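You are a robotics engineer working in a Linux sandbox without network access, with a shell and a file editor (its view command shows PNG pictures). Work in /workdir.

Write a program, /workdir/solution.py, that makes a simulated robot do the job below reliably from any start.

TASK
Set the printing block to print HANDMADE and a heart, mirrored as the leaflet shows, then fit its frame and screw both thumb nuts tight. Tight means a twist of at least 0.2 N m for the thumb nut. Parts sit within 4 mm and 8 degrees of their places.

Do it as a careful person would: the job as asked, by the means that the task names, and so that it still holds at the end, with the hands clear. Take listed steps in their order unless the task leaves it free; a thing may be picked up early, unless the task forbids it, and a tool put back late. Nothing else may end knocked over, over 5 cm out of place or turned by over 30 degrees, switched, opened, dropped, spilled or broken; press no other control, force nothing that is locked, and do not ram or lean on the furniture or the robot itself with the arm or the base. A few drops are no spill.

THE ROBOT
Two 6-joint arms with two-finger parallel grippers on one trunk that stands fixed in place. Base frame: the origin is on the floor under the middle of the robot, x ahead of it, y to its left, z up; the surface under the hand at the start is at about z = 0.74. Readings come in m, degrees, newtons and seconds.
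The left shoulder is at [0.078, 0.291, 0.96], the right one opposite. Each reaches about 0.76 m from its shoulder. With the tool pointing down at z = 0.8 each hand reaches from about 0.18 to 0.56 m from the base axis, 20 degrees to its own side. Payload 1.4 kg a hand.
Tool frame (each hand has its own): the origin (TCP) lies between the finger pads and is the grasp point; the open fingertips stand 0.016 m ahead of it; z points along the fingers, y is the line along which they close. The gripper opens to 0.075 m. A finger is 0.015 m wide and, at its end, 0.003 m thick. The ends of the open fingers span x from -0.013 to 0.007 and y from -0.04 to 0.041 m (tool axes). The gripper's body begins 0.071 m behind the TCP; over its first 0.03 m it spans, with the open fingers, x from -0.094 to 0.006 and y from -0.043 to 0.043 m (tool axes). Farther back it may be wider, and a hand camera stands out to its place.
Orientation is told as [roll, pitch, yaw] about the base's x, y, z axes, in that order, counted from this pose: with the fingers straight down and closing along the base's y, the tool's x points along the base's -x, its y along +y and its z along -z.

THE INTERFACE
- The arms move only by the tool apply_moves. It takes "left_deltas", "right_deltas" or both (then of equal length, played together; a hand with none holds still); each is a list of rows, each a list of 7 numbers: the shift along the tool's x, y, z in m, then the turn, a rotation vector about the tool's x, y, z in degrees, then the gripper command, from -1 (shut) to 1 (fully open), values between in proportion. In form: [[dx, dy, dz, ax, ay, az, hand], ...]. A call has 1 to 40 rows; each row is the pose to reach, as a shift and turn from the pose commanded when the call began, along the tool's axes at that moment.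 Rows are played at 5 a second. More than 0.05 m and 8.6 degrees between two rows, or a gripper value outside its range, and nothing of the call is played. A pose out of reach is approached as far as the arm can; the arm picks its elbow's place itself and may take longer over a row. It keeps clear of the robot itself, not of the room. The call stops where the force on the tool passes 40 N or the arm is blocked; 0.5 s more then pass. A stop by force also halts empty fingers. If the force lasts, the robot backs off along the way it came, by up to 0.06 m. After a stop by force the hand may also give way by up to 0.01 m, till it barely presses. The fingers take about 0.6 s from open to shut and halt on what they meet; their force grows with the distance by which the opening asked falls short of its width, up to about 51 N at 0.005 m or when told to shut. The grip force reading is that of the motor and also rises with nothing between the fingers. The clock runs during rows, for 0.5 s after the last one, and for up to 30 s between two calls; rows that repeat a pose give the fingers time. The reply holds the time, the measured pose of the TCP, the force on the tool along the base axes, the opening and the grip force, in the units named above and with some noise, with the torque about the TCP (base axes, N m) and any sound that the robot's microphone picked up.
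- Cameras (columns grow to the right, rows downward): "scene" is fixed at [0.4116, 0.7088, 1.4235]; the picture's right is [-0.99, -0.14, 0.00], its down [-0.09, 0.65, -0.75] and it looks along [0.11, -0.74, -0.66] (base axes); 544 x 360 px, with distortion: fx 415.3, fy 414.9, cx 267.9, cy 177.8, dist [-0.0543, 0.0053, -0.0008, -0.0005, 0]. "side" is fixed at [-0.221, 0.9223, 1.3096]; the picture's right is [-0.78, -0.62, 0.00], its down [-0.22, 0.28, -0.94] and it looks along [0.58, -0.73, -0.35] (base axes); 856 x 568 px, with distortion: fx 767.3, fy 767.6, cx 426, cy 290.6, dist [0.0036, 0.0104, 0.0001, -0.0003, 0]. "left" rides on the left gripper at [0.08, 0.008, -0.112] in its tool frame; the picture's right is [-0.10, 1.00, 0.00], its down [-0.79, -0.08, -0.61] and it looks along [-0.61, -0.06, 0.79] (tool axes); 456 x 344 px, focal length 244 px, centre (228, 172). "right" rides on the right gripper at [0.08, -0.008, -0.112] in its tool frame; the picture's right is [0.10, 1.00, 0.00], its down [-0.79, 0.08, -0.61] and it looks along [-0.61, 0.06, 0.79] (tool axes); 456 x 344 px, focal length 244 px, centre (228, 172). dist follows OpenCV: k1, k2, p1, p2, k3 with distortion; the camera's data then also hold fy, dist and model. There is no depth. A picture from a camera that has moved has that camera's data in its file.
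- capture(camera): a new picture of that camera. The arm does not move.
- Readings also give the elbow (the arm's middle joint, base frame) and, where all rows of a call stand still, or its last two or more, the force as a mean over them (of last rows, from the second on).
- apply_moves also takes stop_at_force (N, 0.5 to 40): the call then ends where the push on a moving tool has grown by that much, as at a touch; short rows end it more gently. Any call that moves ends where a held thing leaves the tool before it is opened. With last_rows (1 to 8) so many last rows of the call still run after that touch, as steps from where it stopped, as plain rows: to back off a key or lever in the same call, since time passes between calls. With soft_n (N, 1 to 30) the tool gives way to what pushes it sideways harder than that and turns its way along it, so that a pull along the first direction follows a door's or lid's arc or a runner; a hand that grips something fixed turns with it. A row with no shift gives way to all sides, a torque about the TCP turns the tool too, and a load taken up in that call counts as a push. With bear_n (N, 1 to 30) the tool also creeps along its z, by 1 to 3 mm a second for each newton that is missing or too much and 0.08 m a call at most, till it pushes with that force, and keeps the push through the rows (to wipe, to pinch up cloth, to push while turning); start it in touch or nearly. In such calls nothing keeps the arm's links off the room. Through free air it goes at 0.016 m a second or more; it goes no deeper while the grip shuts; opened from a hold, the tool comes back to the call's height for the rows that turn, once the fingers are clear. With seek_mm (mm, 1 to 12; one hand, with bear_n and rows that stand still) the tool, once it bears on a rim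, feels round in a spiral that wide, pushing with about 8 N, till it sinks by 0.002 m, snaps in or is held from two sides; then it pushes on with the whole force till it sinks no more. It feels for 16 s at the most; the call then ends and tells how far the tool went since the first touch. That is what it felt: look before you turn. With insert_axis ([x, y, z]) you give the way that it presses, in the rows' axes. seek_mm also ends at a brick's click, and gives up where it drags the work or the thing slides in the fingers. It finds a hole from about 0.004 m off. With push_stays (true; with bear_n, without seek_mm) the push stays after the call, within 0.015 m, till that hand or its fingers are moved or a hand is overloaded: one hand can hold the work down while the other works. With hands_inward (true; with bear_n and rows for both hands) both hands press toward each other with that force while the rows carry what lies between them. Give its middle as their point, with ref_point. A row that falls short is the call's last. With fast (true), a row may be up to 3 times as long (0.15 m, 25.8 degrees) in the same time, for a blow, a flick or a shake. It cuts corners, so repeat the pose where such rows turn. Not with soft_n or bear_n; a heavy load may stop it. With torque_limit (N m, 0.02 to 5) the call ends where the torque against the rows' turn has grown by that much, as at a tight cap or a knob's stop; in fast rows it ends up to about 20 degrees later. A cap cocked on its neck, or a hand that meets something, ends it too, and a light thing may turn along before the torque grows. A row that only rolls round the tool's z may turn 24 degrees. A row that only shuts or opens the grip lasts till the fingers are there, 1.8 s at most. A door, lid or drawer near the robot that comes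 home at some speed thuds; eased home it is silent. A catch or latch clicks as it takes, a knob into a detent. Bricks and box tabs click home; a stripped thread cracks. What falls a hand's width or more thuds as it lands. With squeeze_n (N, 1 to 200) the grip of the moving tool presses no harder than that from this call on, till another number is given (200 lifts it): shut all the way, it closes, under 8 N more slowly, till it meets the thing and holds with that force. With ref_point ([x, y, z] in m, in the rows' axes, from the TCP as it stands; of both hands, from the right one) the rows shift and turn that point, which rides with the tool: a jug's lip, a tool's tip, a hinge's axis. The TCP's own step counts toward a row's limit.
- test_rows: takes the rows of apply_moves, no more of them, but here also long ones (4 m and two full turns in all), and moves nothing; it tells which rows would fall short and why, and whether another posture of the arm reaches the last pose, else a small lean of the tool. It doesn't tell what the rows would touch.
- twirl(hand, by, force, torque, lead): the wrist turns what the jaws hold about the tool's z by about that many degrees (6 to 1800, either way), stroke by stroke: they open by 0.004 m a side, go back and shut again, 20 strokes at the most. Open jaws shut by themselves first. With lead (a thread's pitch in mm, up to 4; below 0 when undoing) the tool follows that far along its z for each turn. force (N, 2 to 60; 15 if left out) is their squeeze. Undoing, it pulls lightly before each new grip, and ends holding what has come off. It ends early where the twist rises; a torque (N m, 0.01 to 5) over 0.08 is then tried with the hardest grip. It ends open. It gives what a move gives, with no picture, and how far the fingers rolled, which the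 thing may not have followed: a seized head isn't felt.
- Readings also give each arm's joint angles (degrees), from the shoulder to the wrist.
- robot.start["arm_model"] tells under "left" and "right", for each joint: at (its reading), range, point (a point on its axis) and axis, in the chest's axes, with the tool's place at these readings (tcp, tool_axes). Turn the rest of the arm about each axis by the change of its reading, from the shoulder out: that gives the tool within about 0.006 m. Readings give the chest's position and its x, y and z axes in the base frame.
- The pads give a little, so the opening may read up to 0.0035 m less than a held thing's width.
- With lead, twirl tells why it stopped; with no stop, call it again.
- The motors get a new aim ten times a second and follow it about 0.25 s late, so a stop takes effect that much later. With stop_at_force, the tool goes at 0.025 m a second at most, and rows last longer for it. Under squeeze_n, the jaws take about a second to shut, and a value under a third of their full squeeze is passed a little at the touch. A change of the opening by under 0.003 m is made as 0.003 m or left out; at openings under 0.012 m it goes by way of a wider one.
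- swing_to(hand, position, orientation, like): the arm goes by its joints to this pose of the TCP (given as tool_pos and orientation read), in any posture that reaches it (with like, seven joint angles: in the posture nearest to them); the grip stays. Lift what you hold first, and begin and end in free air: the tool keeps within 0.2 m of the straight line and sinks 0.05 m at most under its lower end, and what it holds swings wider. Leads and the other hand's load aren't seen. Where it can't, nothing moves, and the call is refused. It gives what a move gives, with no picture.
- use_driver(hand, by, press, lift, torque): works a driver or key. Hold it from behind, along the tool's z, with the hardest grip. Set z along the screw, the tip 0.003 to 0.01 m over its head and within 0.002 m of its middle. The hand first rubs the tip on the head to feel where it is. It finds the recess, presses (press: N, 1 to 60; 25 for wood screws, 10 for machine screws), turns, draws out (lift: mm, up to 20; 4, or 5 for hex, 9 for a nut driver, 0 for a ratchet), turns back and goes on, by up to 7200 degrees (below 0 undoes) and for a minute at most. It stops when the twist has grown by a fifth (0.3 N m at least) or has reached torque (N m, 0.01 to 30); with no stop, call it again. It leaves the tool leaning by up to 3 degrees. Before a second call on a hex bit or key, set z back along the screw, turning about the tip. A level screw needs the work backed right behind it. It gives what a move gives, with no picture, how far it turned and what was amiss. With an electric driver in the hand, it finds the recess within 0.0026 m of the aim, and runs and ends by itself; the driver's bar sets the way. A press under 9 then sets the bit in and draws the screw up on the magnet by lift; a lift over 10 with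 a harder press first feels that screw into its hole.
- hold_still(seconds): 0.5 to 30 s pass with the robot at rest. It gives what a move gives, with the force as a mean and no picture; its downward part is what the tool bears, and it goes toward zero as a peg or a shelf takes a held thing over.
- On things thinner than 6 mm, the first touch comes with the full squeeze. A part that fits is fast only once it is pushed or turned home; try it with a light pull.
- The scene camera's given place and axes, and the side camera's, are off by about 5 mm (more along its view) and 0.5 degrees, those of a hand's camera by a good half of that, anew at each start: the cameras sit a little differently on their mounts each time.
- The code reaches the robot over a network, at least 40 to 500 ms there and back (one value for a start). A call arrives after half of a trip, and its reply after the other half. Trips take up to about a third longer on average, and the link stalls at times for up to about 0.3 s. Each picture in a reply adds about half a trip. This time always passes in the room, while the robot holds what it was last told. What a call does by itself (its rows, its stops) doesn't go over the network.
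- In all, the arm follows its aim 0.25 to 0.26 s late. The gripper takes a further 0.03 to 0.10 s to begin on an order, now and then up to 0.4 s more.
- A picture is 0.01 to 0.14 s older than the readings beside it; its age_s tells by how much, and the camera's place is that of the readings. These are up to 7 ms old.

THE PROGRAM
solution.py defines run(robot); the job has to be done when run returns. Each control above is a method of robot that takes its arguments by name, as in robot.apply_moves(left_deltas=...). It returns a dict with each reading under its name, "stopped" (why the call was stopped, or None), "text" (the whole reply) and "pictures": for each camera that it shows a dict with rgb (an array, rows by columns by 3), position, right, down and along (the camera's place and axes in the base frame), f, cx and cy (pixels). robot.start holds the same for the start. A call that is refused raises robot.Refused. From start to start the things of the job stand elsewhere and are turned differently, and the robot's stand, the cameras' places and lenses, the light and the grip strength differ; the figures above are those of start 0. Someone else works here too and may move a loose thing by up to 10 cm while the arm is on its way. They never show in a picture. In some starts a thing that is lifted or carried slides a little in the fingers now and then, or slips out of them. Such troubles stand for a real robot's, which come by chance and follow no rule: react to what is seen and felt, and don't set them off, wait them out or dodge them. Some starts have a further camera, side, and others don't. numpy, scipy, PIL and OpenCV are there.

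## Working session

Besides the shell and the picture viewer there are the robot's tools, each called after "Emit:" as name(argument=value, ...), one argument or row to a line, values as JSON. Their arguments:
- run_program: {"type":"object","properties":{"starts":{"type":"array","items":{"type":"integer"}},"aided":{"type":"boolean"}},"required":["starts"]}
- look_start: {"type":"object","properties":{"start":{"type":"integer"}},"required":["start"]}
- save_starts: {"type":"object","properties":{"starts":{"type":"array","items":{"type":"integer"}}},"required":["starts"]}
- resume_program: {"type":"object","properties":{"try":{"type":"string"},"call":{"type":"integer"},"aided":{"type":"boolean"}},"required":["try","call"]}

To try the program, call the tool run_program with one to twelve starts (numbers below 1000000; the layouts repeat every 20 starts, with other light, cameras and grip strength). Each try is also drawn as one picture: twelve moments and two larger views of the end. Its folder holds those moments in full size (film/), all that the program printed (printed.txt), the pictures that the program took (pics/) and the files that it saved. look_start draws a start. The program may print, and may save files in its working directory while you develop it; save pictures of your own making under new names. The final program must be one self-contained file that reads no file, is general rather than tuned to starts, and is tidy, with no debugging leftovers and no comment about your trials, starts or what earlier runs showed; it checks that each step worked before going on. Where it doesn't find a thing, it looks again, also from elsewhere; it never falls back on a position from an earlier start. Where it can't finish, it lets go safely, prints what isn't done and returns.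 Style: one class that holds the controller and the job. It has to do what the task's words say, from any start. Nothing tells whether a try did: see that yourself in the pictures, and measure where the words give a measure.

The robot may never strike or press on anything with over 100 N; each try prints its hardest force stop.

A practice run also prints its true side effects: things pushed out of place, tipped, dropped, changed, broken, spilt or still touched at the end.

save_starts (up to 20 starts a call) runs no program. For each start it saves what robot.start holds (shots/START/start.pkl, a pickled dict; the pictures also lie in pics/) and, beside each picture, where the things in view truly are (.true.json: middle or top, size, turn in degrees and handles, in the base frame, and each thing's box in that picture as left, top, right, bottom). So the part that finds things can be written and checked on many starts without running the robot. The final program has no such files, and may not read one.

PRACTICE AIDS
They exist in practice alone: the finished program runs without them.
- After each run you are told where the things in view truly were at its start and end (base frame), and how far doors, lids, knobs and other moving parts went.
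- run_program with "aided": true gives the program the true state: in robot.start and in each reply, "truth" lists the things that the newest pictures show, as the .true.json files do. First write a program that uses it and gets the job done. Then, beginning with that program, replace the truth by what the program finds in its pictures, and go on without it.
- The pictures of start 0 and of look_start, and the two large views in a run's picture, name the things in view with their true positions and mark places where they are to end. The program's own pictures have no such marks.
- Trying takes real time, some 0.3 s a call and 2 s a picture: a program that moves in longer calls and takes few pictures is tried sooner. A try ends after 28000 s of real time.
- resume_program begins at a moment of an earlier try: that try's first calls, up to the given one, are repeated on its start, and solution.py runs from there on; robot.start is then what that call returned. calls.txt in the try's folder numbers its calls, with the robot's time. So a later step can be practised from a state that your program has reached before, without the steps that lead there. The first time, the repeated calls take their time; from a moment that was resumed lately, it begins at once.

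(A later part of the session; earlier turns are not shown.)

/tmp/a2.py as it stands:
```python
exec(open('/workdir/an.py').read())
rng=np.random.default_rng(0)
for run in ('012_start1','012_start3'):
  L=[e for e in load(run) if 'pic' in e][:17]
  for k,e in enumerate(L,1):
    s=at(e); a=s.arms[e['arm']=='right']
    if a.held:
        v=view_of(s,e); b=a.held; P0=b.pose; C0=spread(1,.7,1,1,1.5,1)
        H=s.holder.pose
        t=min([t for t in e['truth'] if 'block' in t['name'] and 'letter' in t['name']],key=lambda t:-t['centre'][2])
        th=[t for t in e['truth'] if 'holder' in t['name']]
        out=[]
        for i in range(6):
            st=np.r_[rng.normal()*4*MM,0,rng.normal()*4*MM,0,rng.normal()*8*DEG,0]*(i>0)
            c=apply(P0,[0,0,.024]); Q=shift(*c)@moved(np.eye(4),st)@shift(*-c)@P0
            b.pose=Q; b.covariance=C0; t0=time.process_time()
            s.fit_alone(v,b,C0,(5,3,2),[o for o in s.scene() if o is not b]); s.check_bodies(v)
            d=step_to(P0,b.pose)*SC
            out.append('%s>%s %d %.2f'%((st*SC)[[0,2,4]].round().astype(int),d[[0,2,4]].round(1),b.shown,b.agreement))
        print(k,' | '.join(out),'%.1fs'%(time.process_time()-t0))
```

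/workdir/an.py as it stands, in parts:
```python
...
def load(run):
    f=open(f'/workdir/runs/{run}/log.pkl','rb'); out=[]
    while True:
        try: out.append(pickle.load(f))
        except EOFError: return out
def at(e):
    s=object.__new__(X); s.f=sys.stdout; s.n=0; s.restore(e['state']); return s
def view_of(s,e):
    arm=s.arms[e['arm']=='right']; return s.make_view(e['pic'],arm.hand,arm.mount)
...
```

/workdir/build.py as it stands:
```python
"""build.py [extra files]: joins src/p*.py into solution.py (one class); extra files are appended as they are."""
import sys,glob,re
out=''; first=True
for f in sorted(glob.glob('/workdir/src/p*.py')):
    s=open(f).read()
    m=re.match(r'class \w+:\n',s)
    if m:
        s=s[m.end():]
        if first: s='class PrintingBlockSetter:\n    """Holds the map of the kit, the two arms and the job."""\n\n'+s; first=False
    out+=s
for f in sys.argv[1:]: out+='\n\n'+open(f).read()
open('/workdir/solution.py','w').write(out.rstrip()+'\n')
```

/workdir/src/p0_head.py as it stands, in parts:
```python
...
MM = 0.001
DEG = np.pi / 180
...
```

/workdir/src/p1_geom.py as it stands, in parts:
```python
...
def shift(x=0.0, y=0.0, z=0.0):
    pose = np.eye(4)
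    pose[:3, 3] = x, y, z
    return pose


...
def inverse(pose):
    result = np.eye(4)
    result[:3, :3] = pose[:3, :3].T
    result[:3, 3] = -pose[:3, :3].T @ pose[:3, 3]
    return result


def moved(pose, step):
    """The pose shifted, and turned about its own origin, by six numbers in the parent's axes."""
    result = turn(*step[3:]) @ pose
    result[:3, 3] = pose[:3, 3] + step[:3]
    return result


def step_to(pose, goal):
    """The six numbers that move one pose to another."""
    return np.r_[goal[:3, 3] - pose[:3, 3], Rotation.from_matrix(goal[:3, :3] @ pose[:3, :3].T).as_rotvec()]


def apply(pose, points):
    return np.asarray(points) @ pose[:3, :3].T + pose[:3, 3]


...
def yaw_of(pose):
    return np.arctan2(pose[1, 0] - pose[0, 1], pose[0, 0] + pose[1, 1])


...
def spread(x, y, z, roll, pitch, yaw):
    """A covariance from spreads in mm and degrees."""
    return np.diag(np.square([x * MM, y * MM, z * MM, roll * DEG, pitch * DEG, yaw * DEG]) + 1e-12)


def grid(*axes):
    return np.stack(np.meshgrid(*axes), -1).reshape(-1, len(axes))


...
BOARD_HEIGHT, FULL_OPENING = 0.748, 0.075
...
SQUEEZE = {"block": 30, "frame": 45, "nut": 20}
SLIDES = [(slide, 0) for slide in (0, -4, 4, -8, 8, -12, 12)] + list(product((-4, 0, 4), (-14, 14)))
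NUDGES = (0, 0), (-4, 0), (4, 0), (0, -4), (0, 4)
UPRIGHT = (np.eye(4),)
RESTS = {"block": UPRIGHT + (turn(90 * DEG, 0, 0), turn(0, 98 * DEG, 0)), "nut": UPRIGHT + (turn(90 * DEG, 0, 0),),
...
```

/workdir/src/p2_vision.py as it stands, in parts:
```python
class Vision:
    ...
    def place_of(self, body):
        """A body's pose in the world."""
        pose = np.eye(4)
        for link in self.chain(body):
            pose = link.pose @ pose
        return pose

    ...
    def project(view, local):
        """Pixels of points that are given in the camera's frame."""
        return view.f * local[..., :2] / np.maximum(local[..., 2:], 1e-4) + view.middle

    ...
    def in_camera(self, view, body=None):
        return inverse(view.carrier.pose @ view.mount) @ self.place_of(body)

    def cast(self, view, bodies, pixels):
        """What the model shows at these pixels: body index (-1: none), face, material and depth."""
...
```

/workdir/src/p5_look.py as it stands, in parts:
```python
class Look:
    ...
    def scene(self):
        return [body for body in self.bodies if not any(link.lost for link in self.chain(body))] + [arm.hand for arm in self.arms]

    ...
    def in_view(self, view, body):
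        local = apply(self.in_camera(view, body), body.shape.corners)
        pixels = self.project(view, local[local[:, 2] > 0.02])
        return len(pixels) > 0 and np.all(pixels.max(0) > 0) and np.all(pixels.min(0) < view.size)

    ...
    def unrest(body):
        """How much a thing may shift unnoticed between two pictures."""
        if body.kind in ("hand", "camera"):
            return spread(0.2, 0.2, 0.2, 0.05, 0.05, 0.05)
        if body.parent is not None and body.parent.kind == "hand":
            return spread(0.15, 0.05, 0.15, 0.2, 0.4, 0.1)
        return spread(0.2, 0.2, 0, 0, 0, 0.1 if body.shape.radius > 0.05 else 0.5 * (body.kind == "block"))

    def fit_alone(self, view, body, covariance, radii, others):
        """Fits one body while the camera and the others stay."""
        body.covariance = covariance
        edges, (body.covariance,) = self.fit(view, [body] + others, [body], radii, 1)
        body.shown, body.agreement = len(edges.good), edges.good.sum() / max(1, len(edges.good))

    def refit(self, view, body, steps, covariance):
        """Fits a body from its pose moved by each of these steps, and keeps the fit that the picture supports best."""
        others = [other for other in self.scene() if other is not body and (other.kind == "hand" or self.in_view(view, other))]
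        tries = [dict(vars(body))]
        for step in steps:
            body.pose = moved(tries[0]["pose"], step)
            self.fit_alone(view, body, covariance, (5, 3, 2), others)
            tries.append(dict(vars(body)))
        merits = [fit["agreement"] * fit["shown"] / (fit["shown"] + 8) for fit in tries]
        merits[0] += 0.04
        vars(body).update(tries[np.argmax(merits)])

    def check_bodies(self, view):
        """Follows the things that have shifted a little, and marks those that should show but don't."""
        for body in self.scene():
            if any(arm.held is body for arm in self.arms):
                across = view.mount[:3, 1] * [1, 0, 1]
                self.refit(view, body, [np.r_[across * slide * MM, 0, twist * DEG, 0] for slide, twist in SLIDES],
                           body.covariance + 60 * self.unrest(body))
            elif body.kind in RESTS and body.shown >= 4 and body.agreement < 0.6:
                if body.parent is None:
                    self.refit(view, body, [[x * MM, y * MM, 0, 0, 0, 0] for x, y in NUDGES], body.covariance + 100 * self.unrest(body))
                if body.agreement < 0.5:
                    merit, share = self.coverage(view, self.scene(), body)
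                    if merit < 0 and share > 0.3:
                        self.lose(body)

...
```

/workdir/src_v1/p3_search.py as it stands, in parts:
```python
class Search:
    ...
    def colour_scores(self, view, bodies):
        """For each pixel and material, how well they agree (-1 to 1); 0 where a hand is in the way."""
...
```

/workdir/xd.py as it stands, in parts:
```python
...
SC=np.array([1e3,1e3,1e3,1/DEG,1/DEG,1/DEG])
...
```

View /workdir/tmp/o.png

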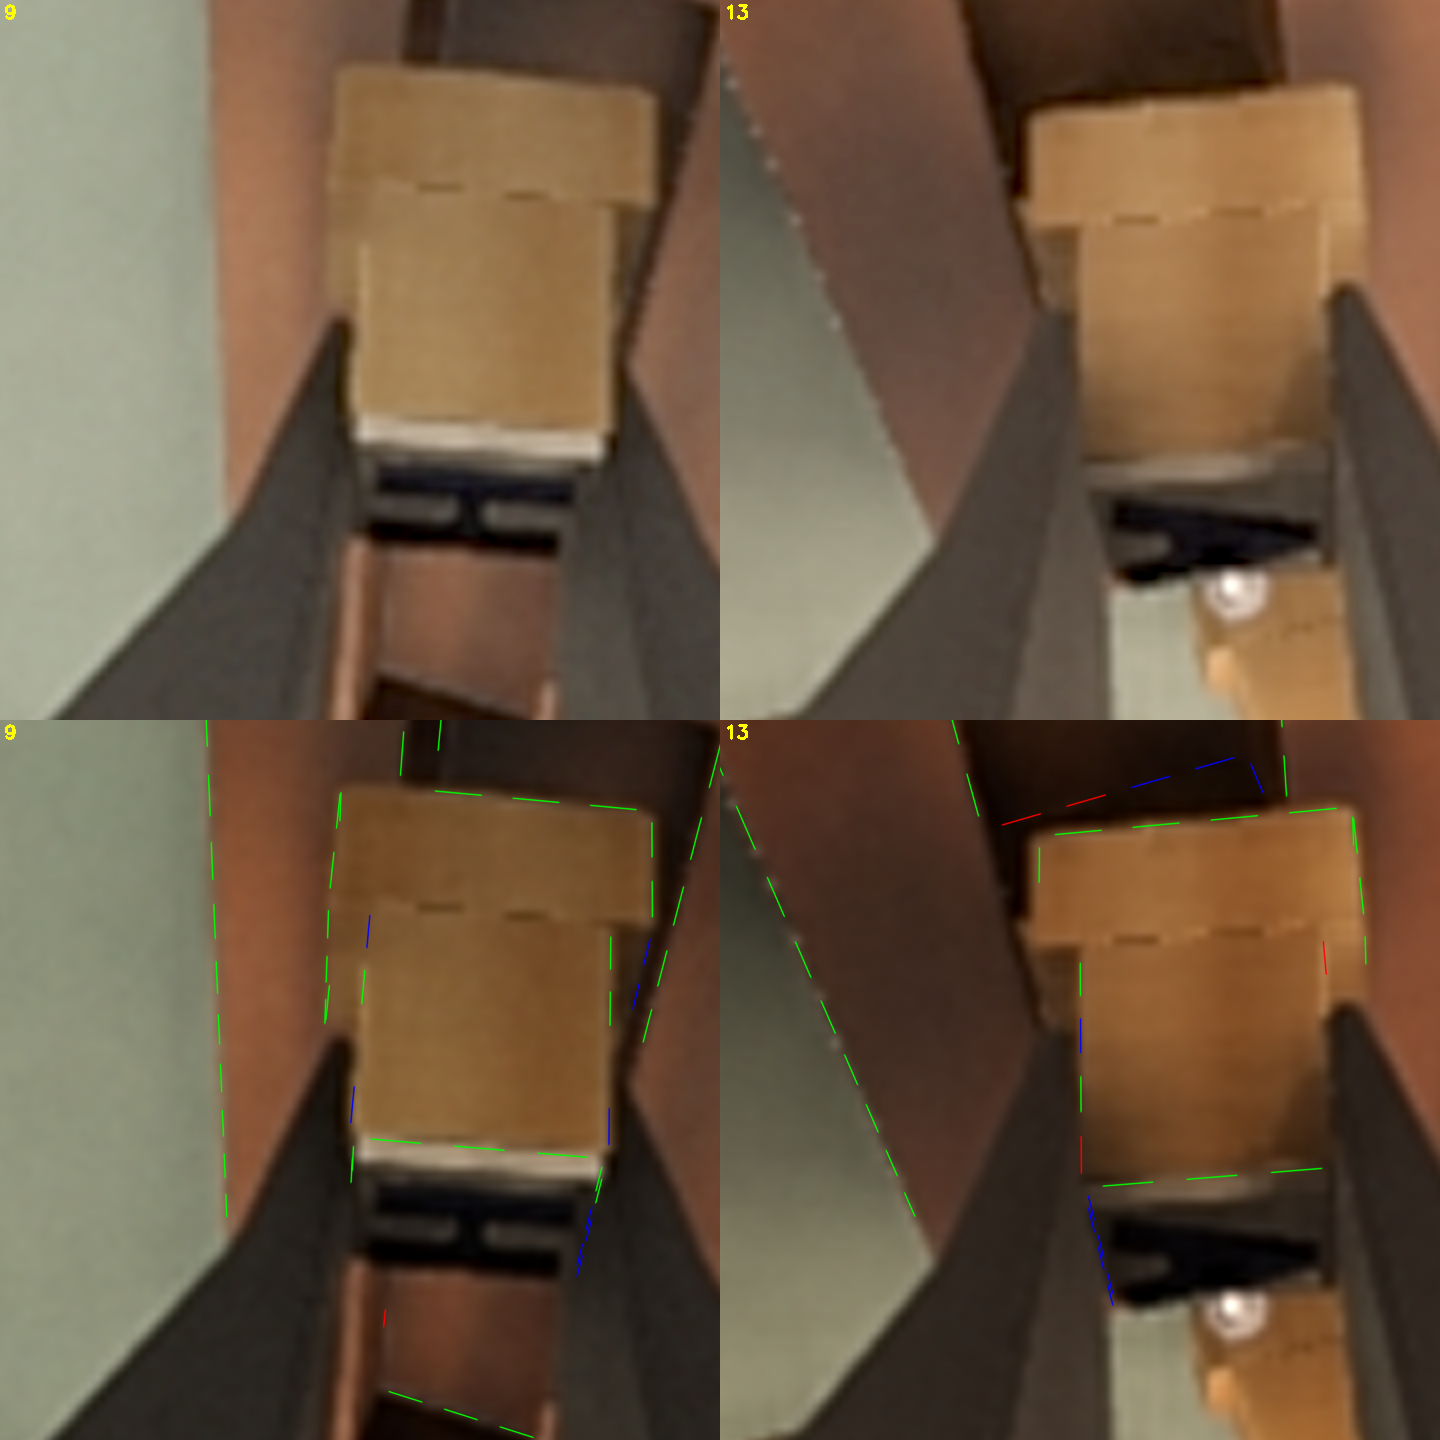

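```bash
cd /workdir && python3 - <<'E'
p='src/p5_look.py'; s=open(p).read()
old=s[s.index("    def refit(self, view, body"):s.index("    def check_bodies(self, view):")]
new='''    def refit(self, view, body, covariance):
        """Searches within this covariance for the pose in which a body's colours explain the picture best,
        and fits its edges from there if that is clearly better than the pose in the map."""
        others = [other for other in self.scene() if other is not body and (other.kind == "hand" or self.in_view(view, other))]
        outline = self.project(view, apply(self.in_camera(view, body), body.shape.corners))
        low, high = np.clip([outline.min(0) - 20, outline.max(0) + 20], 0, view.size - 1)
        pixels = grid(*[np.arange(int(a), b, max(1, int(np.sqrt(np.prod(high - low)) / 70))) for a, b in zip(low, high)])
        scores = self.colour_scores(view, self.scene())[pixels[:, 1], pixels[:, 0]]
        _, _, behind, distance = self.cast(view, others, pixels.astype(float))
        scores = scores - scores[np.arange(len(pixels)), behind, None]
        start, centre = body.pose, shift(*body.shape.middle)
        axes = np.linalg.cholesky(covariance).T

        def merit(state):
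            body.pose = moved(start @ centre, state @ axes) @ inverse(centre)
            _, _, material, depth = self.cast(view, [body], pixels.astype(float))
            return scores[depth < distance, material[depth < distance]].sum()

        state = np.zeros(6)
        first = best = merit(state)
        scale = 0.015 * max(first, 0.3 * np.count_nonzero(self.cast(view, [body], pixels.astype(float))[0] == 0))
        ways = [way for way in np.eye(6) if np.linalg.norm(way @ axes * [1, 1, 1, 0.02, 0.02, 0.02]) > 1.5 * MM]
        ways += [(a + sign * b) * 0.7 for a, b in combinations(ways, 2) for sign in (1, -1)]
        for sizes in (-2, -1, 1, 2), (-1, -0.5, 0.5, 1), (-0.5, -0.25, 0.25, 0.5), (-0.2, 0.2):
            for way in ways:
                for trial in [state + size * way for size in sizes]:
                    if (value := merit(trial) - scale * trial @ trial) > best:
                        best, state = value, trial
        merit(state * (best > first + 2 * scale))
        if best > first + 2 * scale:
            self.fit_alone(view, body, covariance / 10, (3, 2), others)

'''
s=s.replace(old,new)
s=s.replace('''                across = view.mount[:3, 1] * [1, 0, 1]
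                self.refit(view, body, [np.r_[across * slide * MM, 0, twist * DEG, 0] for slide, twist in SLIDES],
                           body.covariance + 60 * self.unrest(body))''','''                self.refit(view, body, spread(4, 0.5, 4, 1, 8, 1))''')
s=s.replace('''self.refit(view, body, [[x * MM, y * MM, 0, 0, 0, 0] for x, y in NUDGES], body.covariance + 100 * self.unrest(body))''','''self.refit(view, body, 400 * self.unrest(body))''')
open(p,'w').write(s)
p='src/p1_geom.py'; s=open(p).read()
s=s.replace('''SLIDES = [(slide, 0) for slide in (0, -4, 4, -8, 8, -12, 12)] + list(product((-4, 0, 4), (-14, 14)))
NUDGES = (0, 0), (-4, 0), (4, 0), (0, -4), (0, 4)
''','')
open(p,'w').write(s)
E
python3 build.py xd.py; sed -i "s/v=view_of(s,e); b=a.held/v=view_of(s,e); b=a.held/" /tmp/a2.py; OMP_NUM_THREADS=1 python3 /tmp/a2.py
```

```text
Traceback (most recent call last):
  File "/tmp/a2.py", line 17, in <module>
    s.fit_alone(v,b,C0,(5,3,2),[o for o in s.scene() if o is not b]); s.check_bodies(v)
                                                                      ~~~~~~~~~~~~~~^^^
  File "<string>", line 955, in check_bodies
  File "<string>", line 926, in refit
IndexError: arrays used as indices must be of integer (or boolean) type
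```

```bash
cd /workdir && sed -i 's/pixels = grid(\*\[np.arange(int(a), b, max/pixels = grid(*[np.arange(int(a), int(b) + 1, max/' src/p5_look.py && python3 build.py xd.py && OMP_NUM_THREADS=1 python3 /tmp/a2.py
```

```text
8 [0 0 0]>[ 0.  -0.1 -0.1] 30 0.60 | [ 0 -2  3]>[ 0.3 -0.6 -0.2] 30 0.53 | [ 5  4 -6]>[ 0.1 -0.3 -0.1] 30 0.60 | [-5 -2  0]>[-0.7  1.9  1.1] 28 0.54 | [ -9  -1 -10]>[-1.9  5.3  3.2] 28 0.39 | [-3 -2 -3]>[-0.9  2.6  1.5] 29 0.52 0.2s
9 [0 0 0]>[-0. -0. -0.] 31 0.71 | [ 5 -3  3]>[-0.1  0.3  0.1] 31 0.71 | [ 4  0 -6]>[-1.1  2.6  1.2] 29 0.72 | [-4 -2  2]>[-1.4  3.6  2. ] 27 0.70 | [-4 -1 -1]>[-0.9  2.3  1.2] 27 0.74 | [2 1 3]>[-0.4  1.   0.6] 30 0.70 0.2s
12 [0 0 0]>[ 0.1 -0.1 -0. ] 20 0.50 | [ 6 -5 12]>[ 2.2 -4.4 -1.6] 18 0.44 | [5 3 2]>[1.9 0.  4.1] 19 0.53 | [-1  6 16]>[0.7 3.  6.2] 20 0.50 | [7 5 3]>[1.8 0.1 4. ] 20 0.45 | [-5  0  5]>[-0.5  0.9  0.2] 18 0.56 0.2s
13 [0 0 0]>[-0.  0. -0.] 23 0.57 | [ 3 -5 -5]>[0.2 0.2 0.8] 21 0.71 | [-2 -5 14]>[1.2 1.2 4. ] 19 0.53 | [-2  1 -2]>[-1.   2.8  1.9] 19 0.63 | [6 5 5]>[-0.8  5.6  6. ] 18 0.44 | [-9  0  5]>[-1.1  3.   2. ] 21 0.62 0.2s
16 [0 0 0]>[-1.4 -1.6  3.7] 17 0.47 | [-5 -3  7]>[-1.7 -1.1  3.8] 17 0.47 | [0 8 2]>[-3.7  1.6  3.7] 17 0.47 | [-3 -2 -9]>[-4.7 -0.8 -1.8] 12 0.58 | [-5  3  5]>[-3.4  1.7  4.5] 16 0.50 | [ 5 -3 14]>[ 2.1 -4.1  7.9] 20 0.50 0.2s
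17 [0 0 0]>[-3.3 -1.1  0.1] 18 0.50 | [-3  1  8]>[ 0.1 -0.8  8.2] 17 0.47 | [  1  -2 -11]>[-2.7 -3.2 -1.7] 16 0.56 | [-6  2  8]>[-2.   0.6  7.1] 18 0.33 | [-1 -4  7]>[ 2.3 -4.9  6.6] 20 0.50 | [-5 -3  5]>[-1.3 -1.9  3.2] 18 0.50 0.2s
8 [0 0 0]>[-0.  -0.1 -0.2] 31 0.61 | [0 0 2]>[ 0.3 -0.5 -0. ] 31 0.58 | [ 3 -3 11]>[ 0.4 -1.2 -0.8] 31 0.61 | [3 3 9]>[-0.6  1.4  0.5] 30 0.57 | [3 3 1]>[-0.9  2.5  1. ] 29 0.52 | [-6 -1 -6]>[-0.3  0.4 -0.1] 30 0.67 0.2s
9 [0 0 0]>[-0.  -0.1 -0.2] 28 0.79 | [-4 -4  2]>[-0.3  0.6  0. ] 28 0.75 | [1 5 0]>[-2.   5.3  2.5] 30 0.50 | [4 6 9]>[-2.6  7.1  3.5] 30 0.47 | [-9  5  3]>[-2.3  6.5  3.2] 30 0.47 | [2 1 3]>[-1.3  3.6  1.6] 27 0.56 0.1s
12 [0 0 0]>[-0.1 -0.1 -0.4] 23 0.70 | [ 0 -3  9]>[ 3.5 -0.6  6.1] 22 0.68 | [-1  0 -7]>[ 1.9 -0.9  2.4] 24 0.58 | [ -2   0 -12]>[-0.  -0.2 -0.5] 23 0.70 | [ 1  0 -9]>[-0.2  0.2 -0.2] 21 0.76 | [-10   2  -2]>[1.4 0.6 3.4] 22 0.68 0.1s
13 [0 0 0]>[ 0.2 -0.4 -0.2] 20 0.70 | [  0   0 -12]>[ 2.6 -3.2  0.6] 19 0.53 | [7 4 9]>[1.2 0.1 2.5] 18 0.67 | [0 4 3]>[0.6 2.2 4. ] 18 0.78 | [  2  -1 -12]>[ 0.6 -0.2  0.9] 20 0.70 | [ 4 -8 -2]>[ 2.1 -5.4 -3. ] 22 0.50 0.2s
```

```bash
cd /workdir && cat > /tmp/a3.py <<'E'
exec(open('/workdir/an.py').read())
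for run in ('012_start1','012_start3'):
  L=[e for e in load(run) if 'pic' in e][:17]
  for k,e in enumerate(L,1):
    s=at(e); a=s.arms[e['arm']=='right']
    if a.held:
        v=view_of(s,e); b=a.held; P0=b.pose
        T={t['name']:t for t in e['truth']}
        th=[t for t in e['truth'] if 'holder' in t['name'] or 'printing' in t['name']][0]
        t=max([t for t in e['truth'] if 'letter' in t['name']],key=lambda t:t['centre'][2])
        def err():
            c=apply(s.place_of(b),[0,0,.018])-s.holder.pose[:3,3]; tc=np.array(t['centre'])-np.r_[th['centre'][:2],BOARD_HEIGHT]
            return ((c-tc)*1e3).round(1)
        e0=err()
        if k>=16: s.refit(v,b,spread(4,.5,4,1,8,1))
        for _ in range(2): s.fit_alone(v,b,spread(10,.5,10,1,15,1),(3,2,2),[o for o in s.scene() if o is not b])
        print(k,a.name,e0,'wide',err(),(step_to(P0,b.pose)*SC).round(1),b.shown,round(b.agreement,2),np.sqrt(np.diag(b.covariance))*SC)
E
OMP_NUM_THREADS=1 python3 /tmp/a3.py
```

```text
8 right [ 0.6 -0.9  0.8] wide [ 0.5 -1.4  1.2] [ 0.2  0.  -0.6 -0.2 -0.3 -0. ] 30 0.57 [0.6 0.2 1.5 0.6 1.  0.8]
9 right [ 0.2 -0.6  1.6] wide [ 0.2 -0.3  1.3] [-0.1  0.   0.3  0.1  0.1  0. ] 31 0.68 [0.6 0.2 1.6 0.6 1.1 0.8]
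12 left [-0.4 -1.2 -0.7] wide [-0.5 -0.5 -0.1] [ 0.3  0.  -0.7 -0.  -0.4  0. ] 20 0.5 [0.9 0.2 1.9 0.8 1.5 0.9]
13 left [-0.5 -1.2  0.5] wide [-0.5 -1.2  0.6] [-0.   0.  -0.  -0.1 -0.1 -0. ] 23 0.61 [0.7 0.2 1.6 0.8 1.1 0.8]
16 left [ 1.4  0.5 -3.4] wide [0.5 0.5 1.9] [-3.6  0.1 -4.3  0.  -4.6  0.3] 17 0.65 [0.8 0.2 2.  0.8 1.6 0.9]
17 left [ 1.4  0.3 -3.3] wide [ 0.8  0.1 -0. ] [-1.   0.  -3.1  0.2  1.7 -0. ] 19 0.58 [0.7 0.2 1.6 0.8 1.6 0.9]
8 right [ 1.1 -1.3  1.8] wide [ 1.  -1.6  2.1] [ 0.1  0.  -0.4 -0.2 -0.4 -0.1] 31 0.58 [0.5 0.2 1.2 0.6 0.8 0.8]
9 right [ 0.3 -0.6  1. ] wide [ 0.2 -1.   1.4] [ 0.1  0.  -0.5 -0.2 -0.4 -0.3] 28 0.75 [0.5 0.2 1.2 0.5 0.9 0.8]
12 left [-0.9 -1.2  0. ] wide [-0.9 -0.2  0.9] [ 0.3 -0.  -1.1  0.4 -1.1 -0.1] 23 0.7 [0.6 0.2 1.4 0.7 1.  0.8]
13 left [-0.6 -1.4  1. ] wide [-0.7 -0.6  1.7] [ 0.3 -0.  -0.9  0.4 -0.7  0. ] 20 0.65 [0.7 0.2 1.6 0.7 1.1 0.9]
```

```bash
cd /workdir && cat > /tmp/a4.py <<'E'
exec(open('/workdir/an.py').read())
for run in ('012_start1','012_start3'):
  L=[e for e in load(run) if 'pic' in e][:15]
  T={}
  for k,e in enumerate(L,1):
    T.update({t['name']:t for t in e['truth']})
    if k not in (6,7,10,11,14): continue
    s=at(e); th=[t for t in T.values() if 'holder' in t['name'] or 'printing' in t['name']][0]
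    yaw=(th['yaw']-90)*DEG if 'yaw' in th else 0
    out=[]
    for b in s.bodies[2:]:
        if b.kind=='cradle' or b.lost: continue
        c=(inverse(s.holder.pose)@s.place_of(b))[:2,3]
        tt=[(np.array(t['centre'][:2])-th['centre'][:2]) for t in T.values() if 'centre' in t]
        R=s.holder.pose[:2,:2]; d=min((c-R.T@t for t in tt),key=np.linalg.norm)
        out.append('%s(%d,%d)%s'%(b.letter or b.kind,c[0]*1e3,c[1]*1e3,(d*1e3).round(1)))
    print(run,k,'yaw',round(yaw_of(s.holder.pose)/DEG,2),th.get('yaw'),' '.join(out))
print(th)
E
OMP_NUM_THREADS=1 python3 /tmp/a4.py
```

```text
012_start1 6 yaw 0.06 -90.0 frame(134,0)[-0.2 -1.2] H(80,-185)[ 0.2 -1.4] A(9,245)[ 0.4 60.7] T(-60,245)[0.1 0.3] D(-60,185)[  0.  -59.8] N(79,185)[ 0.8 -0.1] L(79,245)[ 0.  -0.5] heart(9,185)[0.  0.3] A(9,-245)[ 0.2 -0.6] K(-59,-245)[ 0.3 -0.7] E(-60,-185)[ 0.1 -0.6] M(9,-185)[ 0.2 -0.3] D(80,-245)[ 0.5 -1.7]
012_start1 7 yaw 0.15 -90.0 frame(134,0)[-0.1 -0.9] H(79,-185)[ 0.4 -1.3] A(10,245)[ 0.6 60.9] T(-60,245)[0.3 0.6] D(-60,185)[  0.1 -59.5] N(80,185)[0.9 0.2] L(79,245)[ 0.2 -0.2] heart(9,185)[0.2 0.5] A(10,-245)[ 0.7 -0.5] K(-60,-245)[ 0.5 -0.4] E(-60,-185)[ 0.1 -0.2] M(9,-184)[-0.1  0.5] D(80,-245)[ 0.8 -1.4]
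012_start1 10 yaw 0.23 -90.0 frame(135,0)[-0.8 -0.7] H(0,-61)[-0.5 -1.5] A(10,245)[-0.3 60.9] T(-59,245)[-0.6  0.6] D(-59,185)[ -0.8 -59.5] nut(-72,44)[-72.5  44.1] N(80,185)[ 0.2 -0.1] L(80,245)[-0.7 -0.2] heart(10,185)[-0.5  0.6] A(9,-245)[-0.2 -0.5] K(-60,-245)[-0.4 -0.4] E(-60,-184)[-0.8 -0.2] M(9,-184)[-1.   0.5] D(79,-245)[-0.1 -1.4]
012_start1 11 yaw 0.16 -90.0 frame(135,0)[-0.7 -0.7] H(0,-61)[-0.6 -1.5] A(10,245)[-0.4 60. ] T(-60,245)[-1.2  0.3] D(-60,185)[ -1.  -59.7] nut(-72,43)[-72.5  43.8] N(80,185)[-0.1 -0.5] L(80,245)[-0.1 -0.7] heart(10,184)[-0.4 -0. ] A(10,-245)[-0.2 -0.7] K(-60,-245)[-0.4 -0.6] E(-60,-185)[-0.8 -0.4] M(9,-184)[-1.   0.3] D(80,-245)[-0.1 -1.6]
012_start1 14 yaw 0.22 -90.0 frame(135,0)[ 0.5 -1.1] H(0,-61)[0.8 1.1] A(0,-49)[ 0.6 13.6] T(-59,245)[0.1 0. ] D(-59,185)[  0.3 -59.9] nut(-72,43)[-72.2  43.6] N(80,184)[ 1.2 -0.8] L(81,244)[ 1.2 -0.9] heart(10,184)[ 0.8 -0.3] A(10,-245)[ 1.  -0.9] K(-60,-245)[ 0.9 -0.9] E(-60,-185)[ 0.6 -1.1] M(9,-185)[ 0.5 -0.3] D(80,-246)[ 1.1 -1.8]
012_start3 6 yaw 1.67 -88.0 frame(135,0)[ 1.6 -0.3] A(8,245)[-0.5 60.1] N(79,185)[-0.4  0. ] T(-61,245)[-1.6  0. ] heart(8,185)[-0.6 -0.1] D(-61,185)[ -1.6 -60.3] nut(-74,43)[-74.5  43.6] nut(-73,-40)[-0.1  3.1] L(79,245)[0.2 0.1] K(-60,-246)[-0.4 -2.1] A(9,-246)[ 0.  -2.1] E(-60,-185)[-0.2 -1.7] H(80,-185)[ 0.4 -1.4] M(9,-185)[ 0.3 -1.3] D(80,-246)[ 0.5 -1.7]
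012_start3 7 yaw 1.68 -88.0 frame(135,0)[ 1.2 -0.1] A(9,246)[-0.4 60.4] N(79,186)[0.  0.4] T(-61,246)[-1.4  0.4] heart(9,186)[-0.4  0.3] D(-61,185)[ -1.4 -59.9] nut(-74,43)[-74.3  43.9] nut(-73,-44)[ 0.  -0.5] L(79,246)[0.3 0.4] K(-60,-246)[-0.3 -1.8] A(10,-245)[ 0.3 -1.3] E(-61,-184)[-1.3 -0. ] H(80,-185)[ 0.6 -1.2] M(9,-184)[-0.6  0. ] D(80,-245)[ 0.5 -1.1]
012_start3 10 yaw 1.8 -88.0 frame(135,0)[0.1 0.3] A(10,246)[-0.8 60.8] N(80,185)[-0.4  0. ] T(-60,246)[-2.2  0.8] heart(9,186)[-1.2  0.5] D(-60,186)[ -2.4 -59.5] nut(-72,44)[-72.8  44.4] L(80,246)[-0.5  0.9] K(-60,-245)[-1.1 -1.3] A(9,-245)[-0.5 -0.9] E(-61,-183)[-2.1  0.4] H(0,-60)[ 0.3 -0.8] M(8,-183)[-1.4  0.4] D(80,-245)[-0.3 -0.7]
012_start3 11 yaw 1.78 -88.0 frame(135,0)[0.2 0.2] A(10,244)[-0.7 59.2] N(80,184)[-0.4 -0.7] T(-60,245)[-2.  -0.5] heart(9,186)[-0.9  0.5] D(-60,185)[ -2.  -60.6] nut(-72,44)[-72.8  44.1] L(79,246)[-0.9  1. ] K(-60,-245)[-1.  -1.6] A(9,-245)[-0.5 -1.1] E(-61,-184)[-2.   0.1] H(0,-60)[ 0.3 -0.8] M(8,-184)[-1.3  0.2] D(80,-245)[-0.3 -1. ]
012_start3 14 yaw 1.61 -89.0 frame(135,0)[ 0.9 -0.8] A(0,-49)[ 0.1 13.8] N(80,184)[ 0.1 -1.1] T(-60,244)[-1.5 -0.9] heart(9,185)[-0.3  0.1] D(-60,184)[ -1.2 -61. ] nut(-72,43)[-72.3  43.6] nut(-72,-44)[-0.1 -0.2] L(79,246)[-0.3  0.6] K(-59,-246)[-0.4 -2. ] A(10,-245)[-0.4 -1.5] E(-59,-184)[-0.4 -0.6] H(0,-59)[0.2 3. ] M(10,-184)[-0.5 -0.4] D(80,-245)[ 0.7 -1.1]
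{'name': 'type holder', 'centre': [0.473, 0.006, 0.768], 'size': [0.256, 0.06, 0.039], 'yaw': -89.0, 'tilt': 0, 'foot_top_z': [0.748, 0.787]}
```

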